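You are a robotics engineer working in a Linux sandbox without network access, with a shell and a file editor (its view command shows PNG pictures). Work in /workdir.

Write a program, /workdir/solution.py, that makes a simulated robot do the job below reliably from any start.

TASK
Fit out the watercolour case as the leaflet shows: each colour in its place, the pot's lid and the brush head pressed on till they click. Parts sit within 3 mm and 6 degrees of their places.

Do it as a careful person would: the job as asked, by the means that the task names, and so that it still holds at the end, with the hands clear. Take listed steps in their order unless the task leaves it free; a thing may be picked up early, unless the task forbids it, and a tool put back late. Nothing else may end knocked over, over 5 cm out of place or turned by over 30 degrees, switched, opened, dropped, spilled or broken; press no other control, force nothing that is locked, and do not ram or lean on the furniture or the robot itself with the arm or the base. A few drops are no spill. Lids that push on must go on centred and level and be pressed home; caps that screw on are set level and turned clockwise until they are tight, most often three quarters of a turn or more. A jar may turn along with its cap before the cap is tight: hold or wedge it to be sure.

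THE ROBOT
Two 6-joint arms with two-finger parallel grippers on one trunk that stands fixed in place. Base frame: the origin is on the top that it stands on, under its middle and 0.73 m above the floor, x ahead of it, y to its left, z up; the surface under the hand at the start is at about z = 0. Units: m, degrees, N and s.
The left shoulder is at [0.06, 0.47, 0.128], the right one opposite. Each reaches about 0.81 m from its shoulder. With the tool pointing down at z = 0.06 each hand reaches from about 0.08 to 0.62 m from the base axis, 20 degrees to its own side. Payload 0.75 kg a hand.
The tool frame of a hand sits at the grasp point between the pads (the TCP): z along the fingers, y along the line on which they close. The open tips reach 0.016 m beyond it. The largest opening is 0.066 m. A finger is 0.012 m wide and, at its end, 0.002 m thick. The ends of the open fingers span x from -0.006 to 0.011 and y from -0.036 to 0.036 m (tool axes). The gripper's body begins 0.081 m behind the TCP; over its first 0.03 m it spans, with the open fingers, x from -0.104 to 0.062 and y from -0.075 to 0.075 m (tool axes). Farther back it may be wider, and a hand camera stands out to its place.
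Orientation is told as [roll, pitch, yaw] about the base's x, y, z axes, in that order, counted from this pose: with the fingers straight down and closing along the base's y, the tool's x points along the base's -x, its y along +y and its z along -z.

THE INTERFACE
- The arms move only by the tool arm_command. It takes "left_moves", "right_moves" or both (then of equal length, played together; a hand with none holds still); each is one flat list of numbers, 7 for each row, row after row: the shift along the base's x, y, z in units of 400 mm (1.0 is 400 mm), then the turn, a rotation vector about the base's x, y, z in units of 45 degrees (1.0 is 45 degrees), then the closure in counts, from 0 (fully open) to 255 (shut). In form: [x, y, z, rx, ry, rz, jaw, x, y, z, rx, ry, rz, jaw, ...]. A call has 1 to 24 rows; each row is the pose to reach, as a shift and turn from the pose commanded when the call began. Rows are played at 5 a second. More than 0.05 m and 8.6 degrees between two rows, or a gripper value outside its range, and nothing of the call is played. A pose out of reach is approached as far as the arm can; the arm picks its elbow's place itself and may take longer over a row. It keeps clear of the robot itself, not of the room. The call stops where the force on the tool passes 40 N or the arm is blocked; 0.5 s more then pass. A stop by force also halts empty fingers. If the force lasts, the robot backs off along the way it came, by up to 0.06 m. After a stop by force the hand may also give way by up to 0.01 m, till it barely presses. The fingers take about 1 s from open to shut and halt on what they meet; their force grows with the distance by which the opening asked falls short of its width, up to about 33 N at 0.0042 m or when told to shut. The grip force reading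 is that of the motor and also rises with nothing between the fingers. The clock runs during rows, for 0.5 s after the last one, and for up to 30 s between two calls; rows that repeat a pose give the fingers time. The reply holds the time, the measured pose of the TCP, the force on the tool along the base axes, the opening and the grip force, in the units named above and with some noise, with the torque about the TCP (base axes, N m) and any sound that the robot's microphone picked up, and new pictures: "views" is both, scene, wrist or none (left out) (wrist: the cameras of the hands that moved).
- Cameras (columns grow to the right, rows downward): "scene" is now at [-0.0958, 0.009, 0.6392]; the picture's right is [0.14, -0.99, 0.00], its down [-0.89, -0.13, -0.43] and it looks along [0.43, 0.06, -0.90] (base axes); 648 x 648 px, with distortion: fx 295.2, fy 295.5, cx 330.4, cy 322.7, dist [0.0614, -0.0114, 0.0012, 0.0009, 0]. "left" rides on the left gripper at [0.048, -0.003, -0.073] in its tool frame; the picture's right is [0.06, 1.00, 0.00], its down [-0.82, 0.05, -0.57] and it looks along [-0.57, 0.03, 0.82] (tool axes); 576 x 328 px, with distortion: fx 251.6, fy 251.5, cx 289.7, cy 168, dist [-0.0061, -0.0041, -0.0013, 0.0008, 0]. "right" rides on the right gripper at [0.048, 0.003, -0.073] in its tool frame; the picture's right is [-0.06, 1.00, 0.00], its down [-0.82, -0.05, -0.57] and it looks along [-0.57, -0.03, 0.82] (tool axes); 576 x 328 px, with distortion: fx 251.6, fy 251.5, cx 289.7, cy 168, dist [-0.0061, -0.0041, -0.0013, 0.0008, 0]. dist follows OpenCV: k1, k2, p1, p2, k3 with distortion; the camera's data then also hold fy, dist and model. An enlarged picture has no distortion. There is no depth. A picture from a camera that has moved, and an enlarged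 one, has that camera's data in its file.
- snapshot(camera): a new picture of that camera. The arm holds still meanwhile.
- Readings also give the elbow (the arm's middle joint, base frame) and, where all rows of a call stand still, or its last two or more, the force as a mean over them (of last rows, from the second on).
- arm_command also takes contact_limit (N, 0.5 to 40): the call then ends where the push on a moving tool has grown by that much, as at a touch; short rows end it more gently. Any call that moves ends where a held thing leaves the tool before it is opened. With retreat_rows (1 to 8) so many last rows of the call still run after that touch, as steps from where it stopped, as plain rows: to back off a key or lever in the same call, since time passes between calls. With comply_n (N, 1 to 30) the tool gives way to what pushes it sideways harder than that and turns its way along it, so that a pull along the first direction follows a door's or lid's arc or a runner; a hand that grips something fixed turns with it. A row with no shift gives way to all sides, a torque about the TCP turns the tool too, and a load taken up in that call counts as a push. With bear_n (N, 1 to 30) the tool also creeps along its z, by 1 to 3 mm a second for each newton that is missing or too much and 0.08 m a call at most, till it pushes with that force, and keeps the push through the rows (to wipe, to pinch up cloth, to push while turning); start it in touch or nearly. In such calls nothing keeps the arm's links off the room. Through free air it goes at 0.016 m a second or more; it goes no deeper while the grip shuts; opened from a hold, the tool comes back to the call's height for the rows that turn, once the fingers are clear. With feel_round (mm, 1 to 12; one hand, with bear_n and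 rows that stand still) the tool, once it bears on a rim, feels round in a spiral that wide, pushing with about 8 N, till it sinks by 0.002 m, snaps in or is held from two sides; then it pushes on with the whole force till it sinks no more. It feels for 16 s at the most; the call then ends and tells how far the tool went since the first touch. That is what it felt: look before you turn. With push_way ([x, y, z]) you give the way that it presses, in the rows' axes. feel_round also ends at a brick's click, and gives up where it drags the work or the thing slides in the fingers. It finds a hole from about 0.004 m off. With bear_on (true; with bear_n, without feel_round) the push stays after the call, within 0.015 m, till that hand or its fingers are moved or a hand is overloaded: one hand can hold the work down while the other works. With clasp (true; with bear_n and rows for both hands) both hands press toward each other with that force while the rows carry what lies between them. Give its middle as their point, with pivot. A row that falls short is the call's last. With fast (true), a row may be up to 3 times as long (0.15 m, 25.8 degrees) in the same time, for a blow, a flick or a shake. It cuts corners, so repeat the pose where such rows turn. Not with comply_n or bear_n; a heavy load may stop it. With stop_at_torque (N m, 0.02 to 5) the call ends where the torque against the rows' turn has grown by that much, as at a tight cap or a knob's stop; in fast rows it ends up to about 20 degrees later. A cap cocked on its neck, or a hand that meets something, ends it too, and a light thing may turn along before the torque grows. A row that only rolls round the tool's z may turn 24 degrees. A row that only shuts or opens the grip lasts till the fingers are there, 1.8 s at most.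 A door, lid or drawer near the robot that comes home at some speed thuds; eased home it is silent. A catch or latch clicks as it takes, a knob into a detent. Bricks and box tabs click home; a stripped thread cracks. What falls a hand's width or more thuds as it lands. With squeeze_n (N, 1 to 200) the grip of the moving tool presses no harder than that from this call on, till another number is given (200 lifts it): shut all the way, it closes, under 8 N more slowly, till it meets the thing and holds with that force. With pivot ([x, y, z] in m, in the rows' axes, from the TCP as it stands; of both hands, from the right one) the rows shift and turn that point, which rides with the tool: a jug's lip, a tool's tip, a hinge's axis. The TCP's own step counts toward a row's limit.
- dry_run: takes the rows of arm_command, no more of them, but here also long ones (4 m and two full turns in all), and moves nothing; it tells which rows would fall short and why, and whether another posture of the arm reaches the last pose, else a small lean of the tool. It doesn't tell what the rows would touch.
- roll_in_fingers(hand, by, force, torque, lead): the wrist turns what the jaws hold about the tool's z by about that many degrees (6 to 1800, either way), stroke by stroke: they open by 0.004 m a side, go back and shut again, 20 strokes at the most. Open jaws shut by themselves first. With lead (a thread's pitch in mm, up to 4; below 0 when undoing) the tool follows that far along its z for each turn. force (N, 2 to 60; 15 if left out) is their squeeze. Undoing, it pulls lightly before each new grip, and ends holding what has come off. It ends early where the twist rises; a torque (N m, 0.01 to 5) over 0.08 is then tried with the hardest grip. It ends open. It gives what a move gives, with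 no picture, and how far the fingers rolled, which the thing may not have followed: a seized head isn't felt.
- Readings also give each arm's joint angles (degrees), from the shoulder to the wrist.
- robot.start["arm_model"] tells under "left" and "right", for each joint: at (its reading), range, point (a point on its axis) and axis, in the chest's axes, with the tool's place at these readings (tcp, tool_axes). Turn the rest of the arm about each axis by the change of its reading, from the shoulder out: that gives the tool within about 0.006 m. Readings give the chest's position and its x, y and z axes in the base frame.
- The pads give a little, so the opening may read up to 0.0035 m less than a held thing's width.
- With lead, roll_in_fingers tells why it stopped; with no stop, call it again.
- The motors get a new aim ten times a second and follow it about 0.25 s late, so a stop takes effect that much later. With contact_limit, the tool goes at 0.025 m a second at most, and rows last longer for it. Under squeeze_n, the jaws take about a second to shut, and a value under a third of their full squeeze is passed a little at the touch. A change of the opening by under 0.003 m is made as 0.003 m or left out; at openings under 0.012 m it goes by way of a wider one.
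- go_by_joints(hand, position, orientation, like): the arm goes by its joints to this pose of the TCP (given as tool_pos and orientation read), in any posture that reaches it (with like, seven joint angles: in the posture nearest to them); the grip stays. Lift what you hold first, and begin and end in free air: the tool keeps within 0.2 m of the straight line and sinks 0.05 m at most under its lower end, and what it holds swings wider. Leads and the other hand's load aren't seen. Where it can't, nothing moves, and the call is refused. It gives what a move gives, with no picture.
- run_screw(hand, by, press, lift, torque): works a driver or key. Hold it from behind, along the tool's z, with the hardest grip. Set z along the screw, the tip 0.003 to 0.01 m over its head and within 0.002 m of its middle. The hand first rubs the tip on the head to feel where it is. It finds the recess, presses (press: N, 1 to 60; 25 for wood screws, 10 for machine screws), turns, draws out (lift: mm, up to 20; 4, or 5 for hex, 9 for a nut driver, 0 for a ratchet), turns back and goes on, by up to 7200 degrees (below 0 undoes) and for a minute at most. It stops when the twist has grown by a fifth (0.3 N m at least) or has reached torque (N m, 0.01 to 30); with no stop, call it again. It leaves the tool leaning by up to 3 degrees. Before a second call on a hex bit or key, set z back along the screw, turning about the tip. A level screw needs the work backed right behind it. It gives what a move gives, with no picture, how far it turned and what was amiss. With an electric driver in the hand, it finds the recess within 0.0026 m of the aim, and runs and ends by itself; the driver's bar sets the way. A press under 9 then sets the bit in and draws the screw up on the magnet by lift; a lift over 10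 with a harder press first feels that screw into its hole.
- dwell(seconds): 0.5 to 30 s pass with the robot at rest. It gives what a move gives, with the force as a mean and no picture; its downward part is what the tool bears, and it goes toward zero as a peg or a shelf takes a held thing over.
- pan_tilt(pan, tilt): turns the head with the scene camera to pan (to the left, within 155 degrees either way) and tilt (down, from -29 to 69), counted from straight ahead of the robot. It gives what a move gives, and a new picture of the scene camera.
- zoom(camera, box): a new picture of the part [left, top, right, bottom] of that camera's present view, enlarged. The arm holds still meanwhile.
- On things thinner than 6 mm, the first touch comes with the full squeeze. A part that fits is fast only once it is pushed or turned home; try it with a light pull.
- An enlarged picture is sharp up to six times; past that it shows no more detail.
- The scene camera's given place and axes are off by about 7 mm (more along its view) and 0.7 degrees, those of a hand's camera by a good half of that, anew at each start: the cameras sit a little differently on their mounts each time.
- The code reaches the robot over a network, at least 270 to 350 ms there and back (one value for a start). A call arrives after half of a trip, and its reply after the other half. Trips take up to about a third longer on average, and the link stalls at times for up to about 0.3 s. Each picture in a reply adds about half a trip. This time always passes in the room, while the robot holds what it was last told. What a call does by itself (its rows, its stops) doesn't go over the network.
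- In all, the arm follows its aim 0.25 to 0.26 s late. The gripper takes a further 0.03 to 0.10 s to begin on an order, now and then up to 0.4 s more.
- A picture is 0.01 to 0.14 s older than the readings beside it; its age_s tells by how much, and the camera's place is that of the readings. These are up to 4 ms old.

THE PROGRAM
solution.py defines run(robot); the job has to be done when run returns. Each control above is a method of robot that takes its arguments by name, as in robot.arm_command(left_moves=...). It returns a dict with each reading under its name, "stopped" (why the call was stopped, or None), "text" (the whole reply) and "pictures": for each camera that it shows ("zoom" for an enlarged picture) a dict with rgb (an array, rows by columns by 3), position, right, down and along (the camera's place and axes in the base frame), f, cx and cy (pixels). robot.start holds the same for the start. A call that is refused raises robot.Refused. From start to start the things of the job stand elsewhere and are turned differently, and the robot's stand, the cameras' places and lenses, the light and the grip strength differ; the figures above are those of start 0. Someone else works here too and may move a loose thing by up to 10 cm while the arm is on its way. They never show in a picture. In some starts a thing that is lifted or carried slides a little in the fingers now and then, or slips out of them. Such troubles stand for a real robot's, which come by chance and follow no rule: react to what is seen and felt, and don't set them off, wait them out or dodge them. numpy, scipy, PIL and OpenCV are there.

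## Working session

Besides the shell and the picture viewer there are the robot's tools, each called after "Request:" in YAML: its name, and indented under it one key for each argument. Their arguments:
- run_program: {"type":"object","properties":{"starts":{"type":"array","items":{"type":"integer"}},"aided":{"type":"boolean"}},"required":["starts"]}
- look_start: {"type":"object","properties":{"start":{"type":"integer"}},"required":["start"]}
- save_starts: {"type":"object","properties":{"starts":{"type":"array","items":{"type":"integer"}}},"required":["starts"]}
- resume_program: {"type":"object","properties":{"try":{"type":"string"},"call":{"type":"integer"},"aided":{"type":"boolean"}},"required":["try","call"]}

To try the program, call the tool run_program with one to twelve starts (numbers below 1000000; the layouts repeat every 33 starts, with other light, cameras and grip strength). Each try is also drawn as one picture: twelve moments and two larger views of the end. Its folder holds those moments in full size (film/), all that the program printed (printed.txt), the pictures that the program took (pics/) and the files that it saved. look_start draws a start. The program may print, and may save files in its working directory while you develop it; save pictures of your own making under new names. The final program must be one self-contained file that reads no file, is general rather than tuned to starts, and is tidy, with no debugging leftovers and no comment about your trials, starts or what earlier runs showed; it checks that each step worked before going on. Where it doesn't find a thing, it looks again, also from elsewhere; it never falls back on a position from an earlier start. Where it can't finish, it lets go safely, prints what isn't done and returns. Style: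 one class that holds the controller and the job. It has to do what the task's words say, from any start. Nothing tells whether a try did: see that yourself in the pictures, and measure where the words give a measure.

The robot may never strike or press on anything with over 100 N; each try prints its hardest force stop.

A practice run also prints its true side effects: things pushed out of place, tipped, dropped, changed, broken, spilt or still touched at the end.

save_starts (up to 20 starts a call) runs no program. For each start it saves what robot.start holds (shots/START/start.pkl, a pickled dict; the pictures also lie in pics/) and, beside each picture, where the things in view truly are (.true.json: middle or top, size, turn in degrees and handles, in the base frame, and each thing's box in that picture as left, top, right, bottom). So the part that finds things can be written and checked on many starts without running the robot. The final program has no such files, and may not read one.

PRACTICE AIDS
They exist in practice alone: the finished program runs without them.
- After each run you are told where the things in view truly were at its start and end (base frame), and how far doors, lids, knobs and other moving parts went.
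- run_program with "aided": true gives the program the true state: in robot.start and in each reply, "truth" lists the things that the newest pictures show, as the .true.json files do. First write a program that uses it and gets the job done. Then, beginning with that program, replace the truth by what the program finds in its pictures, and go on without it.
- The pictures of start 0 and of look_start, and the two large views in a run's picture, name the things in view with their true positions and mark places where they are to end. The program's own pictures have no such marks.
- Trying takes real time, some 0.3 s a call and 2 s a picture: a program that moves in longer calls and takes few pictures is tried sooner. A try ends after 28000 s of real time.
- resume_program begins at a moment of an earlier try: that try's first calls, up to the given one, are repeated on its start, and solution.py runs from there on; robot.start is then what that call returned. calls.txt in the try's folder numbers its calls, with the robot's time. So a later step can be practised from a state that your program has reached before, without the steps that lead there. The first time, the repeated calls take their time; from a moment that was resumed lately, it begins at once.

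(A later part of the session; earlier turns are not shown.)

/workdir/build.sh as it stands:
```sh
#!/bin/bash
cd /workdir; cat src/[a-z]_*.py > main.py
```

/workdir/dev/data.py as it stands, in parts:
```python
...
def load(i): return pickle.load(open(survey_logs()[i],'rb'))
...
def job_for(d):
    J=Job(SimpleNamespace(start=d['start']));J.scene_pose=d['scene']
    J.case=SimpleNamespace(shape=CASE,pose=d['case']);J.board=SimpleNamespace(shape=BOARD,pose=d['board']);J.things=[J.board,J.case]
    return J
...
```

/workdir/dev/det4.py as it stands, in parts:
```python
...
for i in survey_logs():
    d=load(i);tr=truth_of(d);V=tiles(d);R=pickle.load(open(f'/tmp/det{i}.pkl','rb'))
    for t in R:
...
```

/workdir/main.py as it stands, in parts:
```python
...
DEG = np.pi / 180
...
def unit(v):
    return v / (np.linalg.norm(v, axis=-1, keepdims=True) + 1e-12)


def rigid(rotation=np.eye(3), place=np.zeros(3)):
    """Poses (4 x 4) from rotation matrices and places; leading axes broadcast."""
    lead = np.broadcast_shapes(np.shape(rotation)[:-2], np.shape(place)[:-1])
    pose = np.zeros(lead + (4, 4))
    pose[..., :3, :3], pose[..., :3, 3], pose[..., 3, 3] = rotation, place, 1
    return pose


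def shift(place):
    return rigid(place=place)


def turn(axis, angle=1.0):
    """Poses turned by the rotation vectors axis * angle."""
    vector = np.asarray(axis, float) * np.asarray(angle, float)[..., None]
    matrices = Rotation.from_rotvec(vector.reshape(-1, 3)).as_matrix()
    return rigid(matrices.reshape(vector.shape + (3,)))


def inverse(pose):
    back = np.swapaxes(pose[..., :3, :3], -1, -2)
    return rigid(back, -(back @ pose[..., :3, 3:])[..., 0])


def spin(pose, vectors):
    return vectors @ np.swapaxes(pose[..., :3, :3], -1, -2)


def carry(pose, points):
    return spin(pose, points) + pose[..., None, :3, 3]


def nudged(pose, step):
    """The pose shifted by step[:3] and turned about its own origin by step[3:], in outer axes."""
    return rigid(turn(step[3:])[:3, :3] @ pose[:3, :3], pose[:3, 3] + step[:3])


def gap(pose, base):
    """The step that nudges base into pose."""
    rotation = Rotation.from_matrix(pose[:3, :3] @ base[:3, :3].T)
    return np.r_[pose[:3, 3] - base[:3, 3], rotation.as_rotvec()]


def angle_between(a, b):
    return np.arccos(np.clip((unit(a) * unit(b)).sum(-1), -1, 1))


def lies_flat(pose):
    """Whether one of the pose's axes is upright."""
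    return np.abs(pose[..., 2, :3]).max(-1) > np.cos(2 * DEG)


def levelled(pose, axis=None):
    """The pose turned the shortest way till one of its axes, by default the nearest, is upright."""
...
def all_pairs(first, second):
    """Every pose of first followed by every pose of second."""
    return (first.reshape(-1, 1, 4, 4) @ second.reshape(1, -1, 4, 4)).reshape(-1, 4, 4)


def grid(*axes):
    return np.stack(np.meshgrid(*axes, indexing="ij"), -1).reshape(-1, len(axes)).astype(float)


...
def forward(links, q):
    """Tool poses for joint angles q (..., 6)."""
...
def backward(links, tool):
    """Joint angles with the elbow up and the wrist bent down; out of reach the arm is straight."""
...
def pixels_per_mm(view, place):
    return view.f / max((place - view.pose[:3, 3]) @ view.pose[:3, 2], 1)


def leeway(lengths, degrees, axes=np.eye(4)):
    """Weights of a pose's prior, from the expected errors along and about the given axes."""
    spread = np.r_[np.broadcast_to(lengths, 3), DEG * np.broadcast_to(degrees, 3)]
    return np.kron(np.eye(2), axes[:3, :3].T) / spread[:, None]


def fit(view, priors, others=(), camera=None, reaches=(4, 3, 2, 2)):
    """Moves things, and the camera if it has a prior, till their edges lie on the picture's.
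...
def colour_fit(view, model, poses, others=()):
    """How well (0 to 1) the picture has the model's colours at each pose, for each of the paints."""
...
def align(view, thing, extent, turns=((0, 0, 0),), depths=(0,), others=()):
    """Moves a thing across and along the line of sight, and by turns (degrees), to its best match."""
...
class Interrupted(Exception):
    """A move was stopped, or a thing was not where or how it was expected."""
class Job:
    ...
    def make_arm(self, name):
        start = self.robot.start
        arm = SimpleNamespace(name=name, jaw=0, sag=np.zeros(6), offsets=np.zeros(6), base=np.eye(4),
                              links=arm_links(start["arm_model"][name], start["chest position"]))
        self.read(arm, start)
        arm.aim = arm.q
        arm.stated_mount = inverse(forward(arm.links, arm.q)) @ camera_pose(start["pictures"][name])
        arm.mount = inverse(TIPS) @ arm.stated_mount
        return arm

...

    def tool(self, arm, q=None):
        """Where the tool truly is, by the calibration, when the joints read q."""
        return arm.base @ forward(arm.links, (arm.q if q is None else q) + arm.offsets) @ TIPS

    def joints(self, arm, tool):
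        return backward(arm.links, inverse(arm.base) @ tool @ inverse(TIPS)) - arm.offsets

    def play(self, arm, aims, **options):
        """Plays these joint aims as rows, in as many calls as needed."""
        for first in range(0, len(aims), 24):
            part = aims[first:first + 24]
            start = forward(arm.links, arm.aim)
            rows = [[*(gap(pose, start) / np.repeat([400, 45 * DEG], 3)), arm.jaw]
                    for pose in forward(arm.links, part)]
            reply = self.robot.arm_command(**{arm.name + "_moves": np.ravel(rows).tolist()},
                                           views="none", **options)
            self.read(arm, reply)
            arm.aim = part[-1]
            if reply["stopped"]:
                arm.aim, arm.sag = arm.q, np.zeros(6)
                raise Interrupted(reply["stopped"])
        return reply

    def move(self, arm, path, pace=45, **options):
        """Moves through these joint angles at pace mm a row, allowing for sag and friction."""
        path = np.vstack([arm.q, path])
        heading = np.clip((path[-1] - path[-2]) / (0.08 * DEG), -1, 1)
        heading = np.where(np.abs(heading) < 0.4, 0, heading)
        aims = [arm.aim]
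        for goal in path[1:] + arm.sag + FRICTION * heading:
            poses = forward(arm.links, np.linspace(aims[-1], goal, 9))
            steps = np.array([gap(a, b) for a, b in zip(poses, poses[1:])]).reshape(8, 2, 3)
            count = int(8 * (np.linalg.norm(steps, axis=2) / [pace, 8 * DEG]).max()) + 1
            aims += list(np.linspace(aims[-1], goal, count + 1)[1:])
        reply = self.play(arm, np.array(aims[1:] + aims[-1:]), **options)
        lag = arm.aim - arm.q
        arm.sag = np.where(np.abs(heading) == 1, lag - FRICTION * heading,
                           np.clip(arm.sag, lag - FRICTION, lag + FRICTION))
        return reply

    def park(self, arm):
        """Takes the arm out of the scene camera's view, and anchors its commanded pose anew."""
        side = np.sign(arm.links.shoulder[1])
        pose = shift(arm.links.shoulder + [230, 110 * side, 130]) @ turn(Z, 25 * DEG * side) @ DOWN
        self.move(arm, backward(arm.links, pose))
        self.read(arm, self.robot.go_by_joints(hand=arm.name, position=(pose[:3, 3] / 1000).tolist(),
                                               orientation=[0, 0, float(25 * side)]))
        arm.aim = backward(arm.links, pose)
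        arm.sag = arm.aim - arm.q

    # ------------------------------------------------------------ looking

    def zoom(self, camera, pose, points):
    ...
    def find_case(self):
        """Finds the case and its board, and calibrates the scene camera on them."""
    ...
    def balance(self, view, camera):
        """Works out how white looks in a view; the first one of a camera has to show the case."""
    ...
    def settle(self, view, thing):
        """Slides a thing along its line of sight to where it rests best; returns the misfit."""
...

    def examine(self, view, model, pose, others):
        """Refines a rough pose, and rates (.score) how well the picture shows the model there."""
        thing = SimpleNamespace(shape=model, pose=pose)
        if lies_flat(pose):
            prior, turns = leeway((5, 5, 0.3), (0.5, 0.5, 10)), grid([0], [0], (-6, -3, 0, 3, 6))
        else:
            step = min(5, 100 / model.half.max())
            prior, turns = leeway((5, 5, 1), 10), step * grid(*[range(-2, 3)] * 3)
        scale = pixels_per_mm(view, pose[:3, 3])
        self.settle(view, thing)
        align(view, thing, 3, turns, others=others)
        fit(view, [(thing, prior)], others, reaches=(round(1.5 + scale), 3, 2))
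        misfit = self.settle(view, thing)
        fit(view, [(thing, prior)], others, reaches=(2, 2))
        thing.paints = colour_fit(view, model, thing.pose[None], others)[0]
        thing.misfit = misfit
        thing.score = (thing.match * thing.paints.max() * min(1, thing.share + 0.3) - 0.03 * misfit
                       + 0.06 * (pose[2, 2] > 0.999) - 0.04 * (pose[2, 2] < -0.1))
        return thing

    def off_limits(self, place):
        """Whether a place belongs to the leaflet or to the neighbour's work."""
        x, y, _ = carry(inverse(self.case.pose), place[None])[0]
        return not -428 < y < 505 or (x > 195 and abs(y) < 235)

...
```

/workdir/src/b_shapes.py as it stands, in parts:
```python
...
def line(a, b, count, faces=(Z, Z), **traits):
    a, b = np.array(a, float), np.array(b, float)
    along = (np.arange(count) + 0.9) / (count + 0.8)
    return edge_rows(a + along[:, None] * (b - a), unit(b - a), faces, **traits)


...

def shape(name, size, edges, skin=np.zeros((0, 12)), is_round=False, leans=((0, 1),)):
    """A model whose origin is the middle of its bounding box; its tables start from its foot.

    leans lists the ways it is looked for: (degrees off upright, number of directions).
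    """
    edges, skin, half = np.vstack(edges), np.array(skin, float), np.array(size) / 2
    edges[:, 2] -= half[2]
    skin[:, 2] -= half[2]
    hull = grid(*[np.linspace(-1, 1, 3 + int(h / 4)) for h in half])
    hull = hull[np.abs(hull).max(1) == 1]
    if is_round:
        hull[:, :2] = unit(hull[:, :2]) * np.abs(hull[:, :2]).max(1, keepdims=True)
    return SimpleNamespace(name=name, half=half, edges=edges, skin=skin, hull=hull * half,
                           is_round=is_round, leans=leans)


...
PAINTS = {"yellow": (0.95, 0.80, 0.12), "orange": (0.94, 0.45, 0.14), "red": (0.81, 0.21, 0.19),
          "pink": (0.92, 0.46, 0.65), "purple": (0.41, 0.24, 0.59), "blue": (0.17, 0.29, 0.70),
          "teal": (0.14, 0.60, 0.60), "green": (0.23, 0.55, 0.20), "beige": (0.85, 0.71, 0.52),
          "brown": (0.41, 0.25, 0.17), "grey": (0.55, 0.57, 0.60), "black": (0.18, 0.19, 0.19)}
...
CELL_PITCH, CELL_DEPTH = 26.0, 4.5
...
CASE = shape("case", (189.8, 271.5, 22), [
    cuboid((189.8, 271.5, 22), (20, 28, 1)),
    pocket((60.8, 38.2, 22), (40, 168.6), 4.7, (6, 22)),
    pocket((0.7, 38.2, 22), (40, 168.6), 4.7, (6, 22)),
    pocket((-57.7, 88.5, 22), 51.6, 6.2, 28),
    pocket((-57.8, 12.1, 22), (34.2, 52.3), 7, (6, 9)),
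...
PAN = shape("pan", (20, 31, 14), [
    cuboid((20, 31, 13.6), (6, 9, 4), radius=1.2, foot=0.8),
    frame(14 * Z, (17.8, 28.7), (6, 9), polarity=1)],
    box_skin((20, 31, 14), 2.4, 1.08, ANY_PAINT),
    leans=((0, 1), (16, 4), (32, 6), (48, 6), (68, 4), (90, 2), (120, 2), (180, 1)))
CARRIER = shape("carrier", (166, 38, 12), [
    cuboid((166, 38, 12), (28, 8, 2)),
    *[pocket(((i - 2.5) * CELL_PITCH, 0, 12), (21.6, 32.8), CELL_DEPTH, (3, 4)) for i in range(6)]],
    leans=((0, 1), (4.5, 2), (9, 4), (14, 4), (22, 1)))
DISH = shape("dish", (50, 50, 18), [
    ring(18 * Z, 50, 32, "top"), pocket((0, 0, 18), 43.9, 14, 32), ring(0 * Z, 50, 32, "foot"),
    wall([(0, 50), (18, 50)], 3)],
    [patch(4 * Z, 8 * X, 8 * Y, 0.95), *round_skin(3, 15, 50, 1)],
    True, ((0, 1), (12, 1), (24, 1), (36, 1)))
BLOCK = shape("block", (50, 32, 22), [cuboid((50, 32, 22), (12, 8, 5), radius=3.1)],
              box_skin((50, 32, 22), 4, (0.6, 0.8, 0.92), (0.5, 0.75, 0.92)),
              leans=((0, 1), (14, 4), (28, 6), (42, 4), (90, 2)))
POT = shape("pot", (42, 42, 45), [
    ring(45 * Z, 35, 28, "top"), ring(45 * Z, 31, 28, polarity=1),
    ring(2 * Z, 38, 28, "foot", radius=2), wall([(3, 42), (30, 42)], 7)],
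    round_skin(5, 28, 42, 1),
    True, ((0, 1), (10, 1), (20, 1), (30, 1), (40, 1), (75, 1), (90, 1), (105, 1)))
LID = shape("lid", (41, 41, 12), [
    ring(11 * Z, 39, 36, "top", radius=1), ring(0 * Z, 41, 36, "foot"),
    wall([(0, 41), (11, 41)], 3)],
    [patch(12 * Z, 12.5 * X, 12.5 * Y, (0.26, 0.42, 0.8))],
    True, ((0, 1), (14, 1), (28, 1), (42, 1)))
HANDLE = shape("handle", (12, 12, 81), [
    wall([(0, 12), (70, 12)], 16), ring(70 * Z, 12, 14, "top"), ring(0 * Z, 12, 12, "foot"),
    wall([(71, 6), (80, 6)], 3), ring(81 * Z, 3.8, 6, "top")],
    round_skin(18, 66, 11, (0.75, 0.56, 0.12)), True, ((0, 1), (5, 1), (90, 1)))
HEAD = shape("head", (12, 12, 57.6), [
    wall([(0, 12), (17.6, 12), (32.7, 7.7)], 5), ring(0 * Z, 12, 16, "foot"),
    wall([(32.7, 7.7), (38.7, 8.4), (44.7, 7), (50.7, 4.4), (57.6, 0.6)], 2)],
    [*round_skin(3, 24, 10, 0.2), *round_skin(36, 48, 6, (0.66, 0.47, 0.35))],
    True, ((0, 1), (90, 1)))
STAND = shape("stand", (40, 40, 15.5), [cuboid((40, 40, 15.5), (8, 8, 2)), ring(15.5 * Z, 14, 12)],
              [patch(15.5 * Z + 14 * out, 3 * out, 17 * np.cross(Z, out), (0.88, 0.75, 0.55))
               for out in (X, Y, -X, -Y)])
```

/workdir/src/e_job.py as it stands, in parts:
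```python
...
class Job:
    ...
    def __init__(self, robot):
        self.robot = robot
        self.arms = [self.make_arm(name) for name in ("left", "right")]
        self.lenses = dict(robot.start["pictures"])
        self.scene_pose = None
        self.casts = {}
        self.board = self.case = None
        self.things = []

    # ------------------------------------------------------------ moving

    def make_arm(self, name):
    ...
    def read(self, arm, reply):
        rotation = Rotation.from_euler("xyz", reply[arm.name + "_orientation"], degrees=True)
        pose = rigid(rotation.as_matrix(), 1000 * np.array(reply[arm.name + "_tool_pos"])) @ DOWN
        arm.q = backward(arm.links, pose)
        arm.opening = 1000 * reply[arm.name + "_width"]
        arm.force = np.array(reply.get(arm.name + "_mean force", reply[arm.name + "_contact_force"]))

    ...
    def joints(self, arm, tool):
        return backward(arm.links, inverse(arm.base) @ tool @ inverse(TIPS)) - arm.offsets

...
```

View /tmp/a.png

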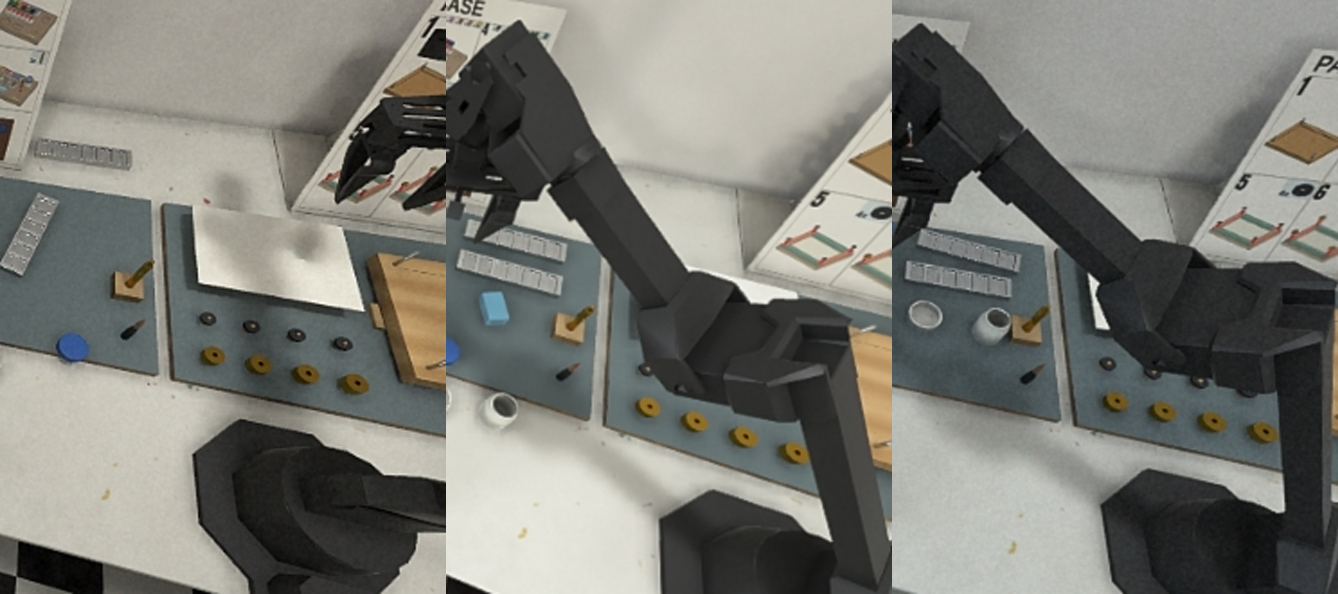

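```bash
cd /workdir && cat > src/d_gripper.py <<'E'


# ---------------------------------------------------------------- the gripper
# The tool frame used here lies between the fingertips: z along the fingers, y across them.

TIPS = shift((4.4, 0, 16.1))
DOWN = np.diag([-1.0, 1, -1, 1])
FULL_OPENING = 66.0
FRICTION = DEG * np.array([0.3, 0.55, 0.15, 0.06, 0.06, 0.25])
POSTURE = DEG * np.array([[-135, -95, 28, -125, 12, -166], [135, 62, 165, 125, 120, 166]])


def finger_corners(opening, depth):
    """Corners of both fingers' cross-sections this far behind the tips."""
    xs = -5 - 0.36 * min(depth, 55), 5 + 0.194 * depth
    ys = opening / 2 - 0.1 + 0.1 * depth, opening / 2 + 1.5 + 0.45 * min(depth, 65)
    return np.array([[[x, side * y, -depth] for x in xs for y in ys] for side in (1, -1)])


def finger_shape(opening):
    """The fingers' edges that the hand camera sees."""
    edges = []
    for tip, root in zip(finger_corners(opening, 0), finger_corners(opening, 28)):
        edges += [line(tip[0], tip[2], 6, (X, X))]
        edges += [line(tip[i], root[i], 12, (X, X)) for i in (0, 2, 3)]
    return shape("fingers", (0, 0, 0), edges)


def gripper_points(opening):
    """Points on the fingers, the camera and the body, each with the room it needs (4th column)."""
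    sections = np.vstack([finger_corners(opening, depth)
                          for depth in (0, 4, 8, 13, 19, 26, 35, 46, 60, 78)])
    points = np.vstack([
        sections.reshape(-1, 3), (sections[:, :2] + sections[:, 2:]).reshape(-1, 3) / 2,
        grid((30, 44, 58), (-22, 0, 22), [-87]),
        grid(np.linspace(-108, 58, 10), np.linspace(-75, 75, 9), [-97]),
        grid((-108, -25, 58), (-75, 0, 75), (-135, -180)), grid((-45, 45), (-45, 45), [-250])])
    return np.column_stack([points, np.minimum(-0.08 * points[:, 2], 12)])


def grasps(model):
    """Poses of the tool in a model's frame, with the width held and a cost for each."""
    sides = [0] if model.is_round else np.flatnonzero(model.half < FULL_OPENING / 2 - 5)
    found = []
    for side, way, angle, short in grid(sides, (1, -1), np.arange(0, 360, 7.5), (0, 2)):
        across = way * np.eye(3)[int(side)]
        towards = spin(turn(across, DEG * angle), -Z if side < 2 else X)
        axes = np.column_stack([np.cross(across, towards), across, towards])
        if way > 0 or not model.is_round:
            found.append((rigid(axes, model.grip * Z - short * towards), 2 * model.half[int(side)],
                          0.4 * short + 0.5 * (model is BLOCK and side == 0)))
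    return SimpleNamespace(**dict(zip(("poses", "widths", "costs"), map(np.array, zip(*found)))))


def symmetries(model):
    return turn(Z, DEG * np.arange(0, 360, 15 if model.is_round else 180))


def solid(size, pose, is_round=False):
    """An obstacle."""
    return SimpleNamespace(shape=SimpleNamespace(half=np.array(size) / 2, is_round=is_round), pose=pose)


def clearance(poses, points, obstacles):
    """For each pose, the least room that its points have to spare (40 mm at the most)."""
    room = np.full(len(poses), 40.0)
    world = carry(poses, points[:, :3]).astype(np.float32)
    low, high = world.min(1) - 52, world.max(1) + 52
    for obstacle in obstacles:
        place, half = obstacle.pose[:3, 3], obstacle.shape.half
        extent = np.abs(obstacle.pose[:3, :3]) @ half
        near = ((low < place + extent) & (high > place - extent)).all(1)
        local = np.abs((world[near] - place) @ obstacle.pose[:3, :3])
        if obstacle.shape.is_round:
            local, half = np.dstack([np.hypot(local[..., 0], local[..., 1]), local[..., 2]]), half[1:]
        beyond = local - half
        distance = np.sqrt((beyond.clip(0) ** 2).sum(2)) + np.minimum(beyond.max(2), 0)
        room[near] = np.minimum(room[near], (distance - points[:, 3]).min(1, initial=40))
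    return room
E
cat > src/g_plan.py <<'E'

    # ------------------------------------------------------------ planning

    def obstacles(self, *ignored):
        """The parts and what stands fixed: table, cleats, leaflet, wall, neighbour, robot."""
        foot = self.case.pose @ shift(-self.case.pose[2, 3] * Z)
        fixed = [solid((3000, 3000, 100), shift(-50 * Z)),
                 solid((210, 40, 44), foot), solid((40, 292, 44), foot),
                 solid((12, 425, 400), foot @ shift((195, 12, 0)) @ turn(Y, 30 * DEG) @ shift(200 * Z)),
                 solid((100, 3000, 2000), foot @ shift(415 * X)),
                 solid((330, 600, 24), foot @ shift(-725 * Y)),
                 solid((290, 600, 150), foot @ shift(-755 * Y)),
                 solid((130, 130, 1400), np.eye(4), True)]
        for arm in self.arms:
            base = shift(arm.links.shoulder * [1, 1, 0])
            fixed += [solid((216, 216, 24), base, True), solid((160, 160, 340), base, True)]
        return fixed + [thing for thing in self.things if all(thing is not i for i in ignored)]

    def strain(self, arm, tools):
        """A cost of the arm's posture at each tool pose; infinite out of reach."""
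        q = self.joints(arm, tools)
        slack = np.minimum(q - POSTURE[0], POSTURE[1] - q) / DEG
        lean = angle_between(tools[..., :3, 2], -Z) / DEG
        cost = np.exp(-slack.clip(0) / 12) @ [1, 1, 5, 1, 2, 1] + (lean / 25) ** 2
        return np.where((slack.min(-1) > 0) & (lean < 65), cost, np.inf)

    def grasp_costs(self, arm, model, pose, obstacles, wanted=True):
        """For each grasp of a model at this pose, its least cost and the tool pose that has it."""
        options = self.grasps[model.name]
        tools = pose @ symmetries(model)[:, None] @ options.poses
        cost = np.where(wanted & (tools[..., 2, 2] < -0.4), options.costs, np.inf)
        for lift in (0, 30):
            open_ = np.isfinite(cost)
            if open_.any():
                cost[open_] += self.strain(arm, shift(lift * Z) @ tools[open_]) / 2
        for width in np.unique(options.widths):
            open_ = np.isfinite(cost) & (options.widths == width)
            if open_.any():
                room = clearance(tools[open_], gripper_points(width + 8), obstacles)
                cost[open_] += np.where(room > 0.3, 3 / (room.clip(0) + 0.5), np.inf)
        return cost.min(0), tools[cost.argmin(0), np.arange(cost.shape[1])]

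    def resting_poses(self, thing, near, count=200):
        """Free places where a thing can be put down, level, on the way to a point."""
        model, poses = thing.shape, []
        obstacles = [obstacle for obstacle in self.obstacles(thing, self.board)[1:]]
        hull = np.column_stack([model.hull, np.zeros(len(model.hull))])
        faces = [Z] if thing.pose[2, 2] > 0.4 else [Z, Z, X, Y][:3 if model.is_round else 4]
        for _ in range(12 * count):
            pose = turn(Z, self.random.uniform(0, 2 * np.pi)) @ levelled(np.eye(4), faces[len(poses) % len(faces)])
            pose[:2, 3] = self.case.pose[:2, 3] + self.random.uniform((-230, -380), (140, 380))
            points = carry(pose, model.hull)
            ground = np.r_[self.ground(points, 6), self.ground(points, -6)]
            if np.ptp(ground) < 1:
                pose[2, 3] = ground[0] - points[:, 2].min()
                poses.append(pose)
        poses = np.array(poses)
        room = clearance(poses, hull, obstacles)
        detour = sum(np.linalg.norm(poses[:, :3, 3] - end, axis=1) for end in (thing.pose[:3, 3], near))
        cost = np.where(room > 10, detour / 250 + 20 / room.clip(1), np.inf)
        best = [i for i in np.argsort(cost)[:count] if np.isfinite(cost[i])]
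        return poses[best], cost[best]

    def plan(self, thing, seat):
        """The next transfer that brings a thing to its seat: arm, grasp, and where to put it."""
        model, obstacles = thing.shape, self.obstacles(thing)
        picks = [self.grasp_costs(arm, model, thing.pose, obstacles) for arm in self.arms]
        seats = [self.grasp_costs(arm, model, seat, obstacles) for arm in self.arms]
        plans = []

        def consider(side, puts, extra, final):
            cost = picks[side][0] + puts[0] + extra
            best = cost.argmin()
            grasp = inverse(thing.pose) @ picks[side][1][best]
            plans.append(SimpleNamespace(
                cost=cost[best], arm=self.arms[side], grasp=grasp, final=final,
                width=self.grasps[model.name].widths[best], goal=puts[1][best] @ inverse(grasp)))

        for side in (0, 1):
            consider(side, seats[side], 0, True)
        if min(plan.cost for plan in plans) > 9:
            for pose, detour in zip(*self.resting_poses(thing, seat[:3, 3])):
                onward = 25 + 10 * (1 - pose[2, 2])
                for side, arm in enumerate(self.arms):
                    wanted = np.isfinite(picks[side][0] + 0 * seats[side][0]) * 0
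                    wanted = np.isfinite(picks[side][0]) | np.isfinite(seats[side][0])
                    puts = self.grasp_costs(arm, model, pose, obstacles, wanted)
                    onward = min(onward, (puts[0] + seats[side][0]).min())
                    arm.puts = puts
                for side, arm in enumerate(self.arms):
                    consider(side, arm.puts, 2 + detour + onward, False)
        best = min(plans, key=lambda plan: plan.cost)
        return best if np.isfinite(best.cost) else None
E
python3 - <<'E'
s=open('/workdir/src/g_plan.py').read()
old=s[s.index("                onward = 25"):s.index("        best = min(plans")]
new='''                puts = [self.grasp_costs(arm, model, pose, obstacles,
                                         np.isfinite(np.minimum(pick[0], end[0])))
                        for arm, pick, end in zip(self.arms, picks, seats)]
                onward = min(25 + 10 * (1 - pose[2, 2]),
                             *[(put[0] + end[0]).min() for put, end in zip(puts, seats)])
                for side in (0, 1):
                    consider(side, puts[side], 2 + detour + onward, False)
'''
s=s.replace(old,new);open('/workdir/src/g_plan.py','w').write(s)
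s=open('/workdir/src/b_shapes.py').read()
s=s.replace("is_round=False, leans=((0, 1),)):","is_round=False, leans=((0, 1),), grip=0):")
s=s.replace("    leans lists the ways it is looked for: (degrees off upright, number of directions).\n","    leans lists the ways it is looked for: (degrees off upright, number of directions). It is\n    gripped on its axis, grip above its middle.\n")
s=s.replace("is_round=is_round, leans=leans)","is_round=is_round, leans=leans, grip=grip)")
s=s.replace("(120, 2), (180, 1)))","(120, 2), (180, 1)), grip=0.5)")
s=s.replace("(14, 4), (22, 1)))","(14, 4), (22, 1)), grip=0.5)")
s=s.replace("(28, 1), (42, 1)))","(28, 1), (42, 1)), grip=-2)")
s=s.replace("((0, 1), (5, 1), (90, 1)))","((0, 1), (5, 1), (90, 1)), grip=14)")
s=s.replace("True, ((0, 1), (90, 1)))","True, ((0, 1), (90, 1)), grip=-21)")
s+='''
PARTS = STAND, HEAD, HANDLE, POT, LID, DISH, BLOCK, CARRIER, PAN


def leaflet(case):
    """The places in the leaflet's order: a part sinks by depth into the seat on its base."""
    def place(name, model, base, x, y, depth, yaw=0, press=0):
        top = (base.shape.half[2] + model.half[2] - depth) * Z
        return SimpleNamespace(name=name, shape=model, base=base, depth=depth, press=press, thing=None,
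                               seat=shift(top + [x, y, 0]) @ turn(Z, DEG * yaw))

    root = SimpleNamespace(shape=CASE, thing=case)
    carriers = [place(row + " carrier", CARRIER, root, x, 38.2, 4.7, 90)
                for row, x in (("far", 60.8), ("near", 0.7))]
    pans = [place(paint, PAN, carriers[i // 6], (2.5 - i % 6) * CELL_PITCH, 0, CELL_DEPTH)
            for i, paint in enumerate(PAINTS)]
    pot = place("pot", POT, root, 52.7, -92.5, 11.5)
    handle = place("brush handle", HANDLE, root, -42.6, -92.6, 17)
    return [*carriers, *pans, place("dish", DISH, root, -57.7, 88.5, 6.2),
            place("block", BLOCK, root, -57.8, 12.1, 7, 90), pot,
            place("lid", LID, pot, 0, 0, 9, press=30), handle,
            place("brush head", HEAD, handle, 0, 0, 11, press=30)]
'''
open('/workdir/src/b_shapes.py','w').write(s)
s=open('/workdir/src/e_job.py').read()
s=s.replace("        self.things = []\n","        self.things = []\n        self.grasps = {model.name: grasps(model) for model in PARTS}\n        self.random = np.random.default_rng(0)\n")
open('/workdir/src/e_job.py','w').write(s)
E
./build.sh; cd dev; cat > plan1.py <<'E'
from data import *
import time
M={m.name:m for m in PARTS}
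def deg(v):return (v/DEG).round().astype(int)
for i in [int(a) for a in sys.argv[1:]]:
    d=load(i);J=job_for(d);R=[t for t in pickle.load(open(f'/tmp/det{i}.pkl','rb')) if t.kept and t.score>.44]
    for t in R:t.shape=M[t.name]
    J.things+=R;out=[];t0=time.time()
    for pl in leaflet(J.case):
        C=[t for t in R if t.shape is pl.shape]
        if not C:continue
        t=max(C,key=lambda t:t.paints[list(PAINTS).index(pl.name)]) if pl.shape is PAN else C[0]
        R=[r for r in R if r is not t];seat=pl.base.thing.pose@pl.seat;s=pl.name[:9]+'(%d)'%deg(np.arccos(t.pose[2,2]))
        for k in range(4):
            p=J.plan(t,seat)
            if p is None:s+=' NONE';break
            s+=' %s%.1f/%d>%d'%(p.arm.name[0],p.cost,*deg(angle_between(np.array([(t.pose@p.grasp)[:3,2],(p.goal@p.grasp)[:3,2]]),-Z)));t.pose=p.goal
            if p.final:break
        t.pose=seat;pl.thing=t
        if k or p is None or p.cost>5:out.append(s)
    print(i,round(d['case'][1,3]),'%.0fs'%(time.time()-t0),' | '.join(out))
E
export OMP_NUM_THREADS=1 OPENBLAS_NUM_THREADS=1; (python3 plan1.py 1 2 3 4 5 6 & python3 plan1.py 7 8 9 10 11 33; wait)
```

```text
1 75 4s far carri(0) r8.3/0>0 l2.3/0>0 | near carr(0) r8.6/30>30 | pink(0) l8.1/22>23 | dish(0) l7.3/30>30
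2 86 8s far carri(0) r9.4/7>8 l2.1/0>0 | near carr(8) r9.0/23>30 | black(0) l9.6/38>38 | dish(0) l5.1/23>22
3 32 5s far carri(0) r11.5/15>15 l2.8/0>0 | near carr(7) r5.6/16>22 | green(0) l5.5/23>23 | brown(0) l8.0/30>30
4 32 16s far carri(0) r8.5/30>30 | near carr(8) r5.9/19>22 | red(0) l6.8/8>7 l1.9/0>0 | pink(32) l5.6/33>8 | beige(0) l8.3/15>15 l1.6/0>0
5 134 24s far carri(0) r10.4/8>8 l2.0/0>0 | near carr(0) r9.5/15>15 l2.0/0>0 | orange(0) l10.0/23>22 l1.5/0>0 | red(90) l24.3/53>37 l10.9/45>45 | blue(90) l15.3/37>53 l1.6/0>0 | block(0) l5.7/23>23
6 98 21s far carri(0) r8.7/0>0 l2.2/0>0 | near carr(13) r10.4/26>30 | blue(0) l7.2/0>0 l2.0/0>0 | green(0) l7.2/7>7 l1.5/0>0 | dish(0) l7.7/30>30
7 82 22s far carri(0) r14.4/0>0 l7.0/23>23 | near carr(7) r8.4/24>30 | dish(0) r9.5/38>37
8 124 29s far carri(0) r10.8/0>0 l3.9/8>8 | near carr(6) r12.8/18>23 l4.5/8>7 | beige(0) l7.0/30>30 | dish(0) r6.9/0>0 l1.5/0>0
9 78 27s far carri(0) r9.5/0>0 l2.3/0>0 | near carr(1) r9.5/30>30 | purple(0) l10.1/22>23 l2.0/0>0 | green(0) l5.5/0>0 l1.4/0>0 | black(44) r11.7/28>45
10 137 25s far carri(0) r9.5/0>0 l4.1/8>8 | near carr(0) r9.4/0>0 l3.2/0>0 | beige(2) l5.5/24>23 | black(0) l11.0/30>30 l1.6/0>0 | dish(0) r9.9/15>15 l2.9/8>7
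11 75 4s far carri(0) r12.4/38>37 | near carr(0) r8.7/30>30 | green(0) l5.2/7>8 | block(0) r6.4/30>30
33 83 4s far carri(21) r9.4/22>8 l2.3/0>0 | near carr(1) r9.0/30>30 | grey(0) r5.1/23>22 | dish(0) r8.7/30>30
```

```bash
cd /workdir && python3 - <<'E'
s=open('src/e_job.py').read()
old=s[s.index("    def tool(self"):s.index("    def play(")]
new='''    def tool(self, arm, q=None):
        """Where the tool truly is, by the calibration, when the joints read q."""
        bare = forward(arm.links, (arm.q if q is None else q) + arm.offsets)
        return arm.drift @ arm.base @ bare @ TIPS

    def joints(self, arm, tool):
        bare = inverse(arm.drift @ arm.base) @ tool @ inverse(TIPS)
        return backward(arm.links, bare) - arm.offsets

'''
s=s.replace(old,new)
s=s.replace("base=np.eye(4),\n","base=np.eye(4),\n                              drift=np.eye(4), held=None, grasp=None,\n")
old=s[s.index("    def move(self"):s.index("    def park(")]
new='''    def move(self, arm, path, pace=40, **options):
        """Moves through these joint angles at pace mm a row, allowing for sag and friction."""
        path, aims = np.vstack([arm.q, path]), [arm.aim]
        for start, goal in zip(path, path[1:]):
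            heading = np.clip((goal - start) / (0.08 * DEG), -1, 1)
            heading = np.where(np.abs(heading) < 0.4, 0, heading)
            aim = goal + arm.sag + FRICTION * heading
            poses = forward(arm.links, np.linspace(aims[-1], aim, 9))
            steps = np.array([gap(a, b) for a, b in zip(poses, poses[1:])]).reshape(8, 2, 3)
            count = int(8 * (np.linalg.norm(steps, axis=2) / [pace, 8 * DEG]).max()) + 1
            aims += [*np.linspace(aims[-1], aim, count + 1)[1:], aim]
        reply = self.play(arm, np.array(aims[1:]), **options)
        lag = arm.aim - arm.q
        arm.sag = np.where(np.abs(heading) == 1, lag - FRICTION * heading,
                           np.clip(arm.sag, lag - FRICTION, lag + FRICTION))
        return reply

    def reach(self, arm, pose, tolerance=1.0, pace=12):
        """Moves the tool straight to a pose, and again till it is there within the tolerance."""
        for _ in range(4):
            start = self.tool(arm)
            way = gap(pose, start)
            if max(np.linalg.norm(way[:3]), 60 * np.linalg.norm(way[3:])) < tolerance:
                break
            shares = np.linspace(0, 1, 2 + int(np.linalg.norm(way[:3]) / 40))[1:]
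            self.move(arm, self.joints(arm, np.array([nudged(start, share * way) for share in shares])), pace)

    def grip(self, arm, opening, **options):
        arm.jaw = float(np.clip(255 * (1 - opening / FULL_OPENING), 0, 255))
        self.play(arm, np.array([arm.aim] * 2), **options)

    def raised(self, arm, pose, height):
        """Joint angles for a tool pose lifted to a height, and drawn in where that is out of reach."""
        pose = shift(max(height - pose[2, 3], 0) * Z) @ pose
        inward = unit((arm.links.shoulder - pose[:3, 3]) * [1, 1, 0])
        q = self.joints(arm, shift(np.outer(np.arange(0, 200, 4), inward)) @ pose)
        return q[np.argmax(q[:, 2] > POSTURE[0, 2] - 4 * DEG)]

    def travel(self, arm, goal):
        """Takes the tool up, across and down to a pose, on the lowest way that is clear."""
        arm.drift = np.eye(4)
        start, points = self.tool(arm), gripper_points(arm.opening)
        if arm.held:
            load = carry(inverse(arm.grasp), arm.held.shape.hull)
            points = np.vstack([points, np.column_stack([load, np.zeros(len(load))])])
        obstacles, routes = self.obstacles(arm.held), []
        for height in min(start[2, 3], goal[2, 3]) + np.arange(0, 240, 12):
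            first, last = self.raised(arm, start, height), self.raised(arm, goal, height)
            halfway = self.tool(arm, (first + last) / 2)
            inward = unit(([300, 0.6 * arm.links.shoulder[1], 0] - halfway[:3, 3]) * [1, 1, 0])
            for detour in (0, 120):
                route = [first, self.raised(arm, shift(detour * inward) @ halfway, height), last]
                poses = self.tool(arm, np.linspace(route[:2], route[1:], 25).reshape(-1, 6))
                room = min(clearance(poses, points, obstacles).min(), 16)
                routes.append((height + 0.3 * detour - 40 * room, route))
            if min(routes, key=lambda entry: entry[0])[0] < height - 40 * 16:
                break
        route = min(routes, key=lambda entry: entry[0])[1]
        path = [arm.q]
        for q in [*route, self.joints(arm, goal)]:
            if np.abs(q - path[-1]).max() > 0.05 * DEG:
                path.append(q)
        self.move(arm, path[1:] or path, 30 if arm.held else 45)

'''
s=s.replace(old,new)
s=s.replace('''        self.move(arm, backward(arm.links, pose))
        self.read(''','''        if self.case:
            self.travel(arm, self.tool(arm, backward(arm.links, pose)))
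        else:
            self.move(arm, backward(arm.links, pose))
        self.read(''')
s=s.replace('''        arm.sag = arm.aim - arm.q

''','''        arm.sag = arm.aim - arm.q
        arm.parked = True

''')
s=s.replace('''        arm.drift = np.eye(4)
        start,''','''        arm.drift, arm.parked = np.eye(4), False
        start,''')
s=s.replace("held=None, grasp=None,","held=None, grasp=None, parked=False,")
open('src/e_job.py','w').write(s)

s=open('src/f_detect.py').read()
old=s[s.index("    def examine("):s.index("    def off_limits")]
new='''    def examine(self, view, model, pose, others, extent=3):
        """Refines a rough pose, and rates (.score) how well the picture shows the model there."""
        thing = SimpleNamespace(shape=model, pose=pose)
        scale = pixels_per_mm(view, pose[:3, 3])
        if lies_flat(pose):
            prior, turns = leeway((5, 5, 1), (0.7, 0.7, 10)), grid([0], [0], (-6, -3, 0, 3, 6))
        else:
            step = min(5, 100 / model.half.max())
            prior, turns = leeway((5, 5, 1.5), 10), step * grid(*[range(-2, 3)] * 3)
        self.settle(view, thing)
        align(view, thing, extent, turns, others=others)
        fit(view, [(thing, prior)], others, reaches=(round(1.5 + scale), 3, 2))
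        misfit = self.settle(view, thing)
        fit(view, [(thing, prior)], others, reaches=(3, 2, 2))
        thing.paints = colour_fit(view, model, thing.pose[None], others)[0]
        thing.misfit = misfit
        thing.score = (thing.match * thing.paints.max() * min(1, thing.share + 0.3) - 0.03 * misfit
                       + 0.06 * (pose[2, 2] > 0.999) - 0.04 * (pose[2, 2] < -0.1))
        return thing

'''
s=s.replace(old,new)
open('src/f_detect.py','w').write(s)
E
cat > src/h_calibrate.py <<'E'

    # ------------------------------------------------------------ calibrating

    def viewpoints(self, arm, target, distance):
        """Tool poses from which the hand camera looks down on a point, the easiest first."""
        attitudes_ = all_pairs(turn(Z, DEG * np.arange(0, 360, 20)) @ DOWN, turn(Y, DEG * np.array([-15, 0, 15, 30])))
        cameras = attitudes_ @ arm.mount
        places = target - spin(cameras, distance * unit(np.array([[0, -0.3, 1.0]])))[:, 0] - cameras[:, :3, 3]
        tools = shift(places) @ attitudes_
        cost = self.strain(arm, tools)
        cost[clearance(tools, gripper_points(FULL_OPENING), self.obstacles()) < 25] = np.inf
        return tools[[i for i in np.argsort(cost) if np.isfinite(cost[i])]]

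    def calibrate_mount(self, arm):
        """Finds how the hand camera sits relative to the fingertips."""
        corners = grid([0], (-45, 45), (30, -25))
        view = self.hand_view(arm, carry(self.tool(arm), corners))
        view.pose, view.free[:] = arm.mount, 1
        fingers = SimpleNamespace(shape=finger_shape(arm.opening), pose=np.eye(4))
        align(view, fingers, 9, depths=np.arange(-12, 13, 2))
        fit(view, [(fingers, leeway(4, 0.3))], reaches=(6, 5, 4, 3, 2, 2))
        arm.mount = inverse(fingers.pose) @ arm.mount
        return fingers.match

    def calibrate(self, arm):
        """Fits the arm's joint offsets and base to sightings of the case from unlike postures."""
        targets = carry(self.case.pose, grid((-50, 50), (-70, 70), [11]))
        tools = np.vstack([self.viewpoints(arm, target, distance)[:14]
                           for target in targets for distance in (215, 260)])
        postures, sightings = self.joints(arm, tools) * [3, 2, 2, 1, 1, 0.7], []
        novelty = -self.strain(arm, tools)

        def misfits(x):
            arm.offsets, arm.base = x[:6], nudged(shift(arm.links.shoulder), x[6:]) @ shift(-arm.links.shoulder)
            errors = [gap(self.tool(arm, q), tool) * np.repeat([1, 200], 3) for q, tool in sightings]
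            return np.r_[np.ravel(errors), x / np.repeat([3 * DEG, 12, 1.2 * DEG], (6, 3, 3))]

        x = np.zeros(12)
        for tried in range(12):
            chosen = novelty.argmax()
            distances = np.linalg.norm(postures - postures[chosen], axis=1)
            novelty = np.minimum(novelty, distances) if tried else distances
            self.travel(arm, tools[chosen])
            if not tried:
                print('mount',self.calibrate_mount(arm),gap(arm.mount,inverse(TIPS)@arm.stated_mount))
            view = self.hand_view(arm, carry(self.case.pose, CASE.hull))
            seen = SimpleNamespace(shape=CASE, pose=self.case.pose)
            rough = len(sightings) < 3
            align(view, seen, 45 if rough else 15, grid(*[(-3, 0, 3)] * 2, range(-8, 9, 2)) * (1 if rough else 0.4),
                  (-14, -7, 0, 7, 14) if rough else (-4, 0, 4))
            fit(view, [(seen, leeway(15, 5))], reaches=(8, 6, 5, 4, 3, 2, 2))
            print(arm.name,seen.match,seen.share,gap(seen.pose,self.case.pose)/np.repeat([1,DEG],3))
            if seen.match > 0.45:
                self.balance(view, arm.name)
                sightings.append((arm.q, self.case.pose @ inverse(seen.pose) @ self.tool(arm)))
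                x = least_squares(misfits, x, loss="soft_l1", x_scale="jac").x
                r=misfits(x)
            if len(sightings) == 7:
                print(r[:-12].reshape(-1,6).std(0),x[:6]/DEG,x[6:9],x[9:]/DEG)
                return
        raise Interrupted("the %s hand's camera doesn't show the case" % arm.name)
E
./build.sh; cat > solution.py <<'E'
import sys,pickle
sys.path.insert(0,'/workdir');sys.path.insert(0,'/workdir/dev')
from devjob import *
def run(robot):
    J=Dev(robot)
    try:
        for a in J.arms:J.park(a)
        J.find_case()
        for a in J.arms:
            J.calibrate(a);J.park(a)
    finally:J.dump()
E
cat > dev/devjob.py <<'E'
import pickle,copy,time
from main import *
import main
np.set_printoptions(precision=2,suppress=True,linewidth=200)
def short(p):return gap(p,np.eye(4))/np.repeat([1,DEG],3)
class Dev(Job):
    def __init__(s,robot):
        s.pics=[];s.tag='';super().__init__(robot)
    def hand_view(s,arm,points):
        v=super().hand_view(arm,points)
        s.pics.append(dict(camera=arm.name,rgb=v.rgb.astype(np.uint8),f=v.f,centre=v.centre,pose=v.pose,tag=s.tag,opening=arm.opening,tool=s.tool(arm),q=arm.q,free=v.free.copy(),things=[(t.shape.name,t.pose) for t in s.things]))
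        return v
    def dump(s):
        pickle.dump(dict(start=s.robot.start,pics=s.pics,case=s.case.pose,scene=s.scene_pose,board=s.board.pose,casts=s.casts,arms=[{k:v for k,v in vars(a).items() if k!='held'} for a in s.arms]),open('log.pkl','wb'))
E
```

```text
(no output)
```

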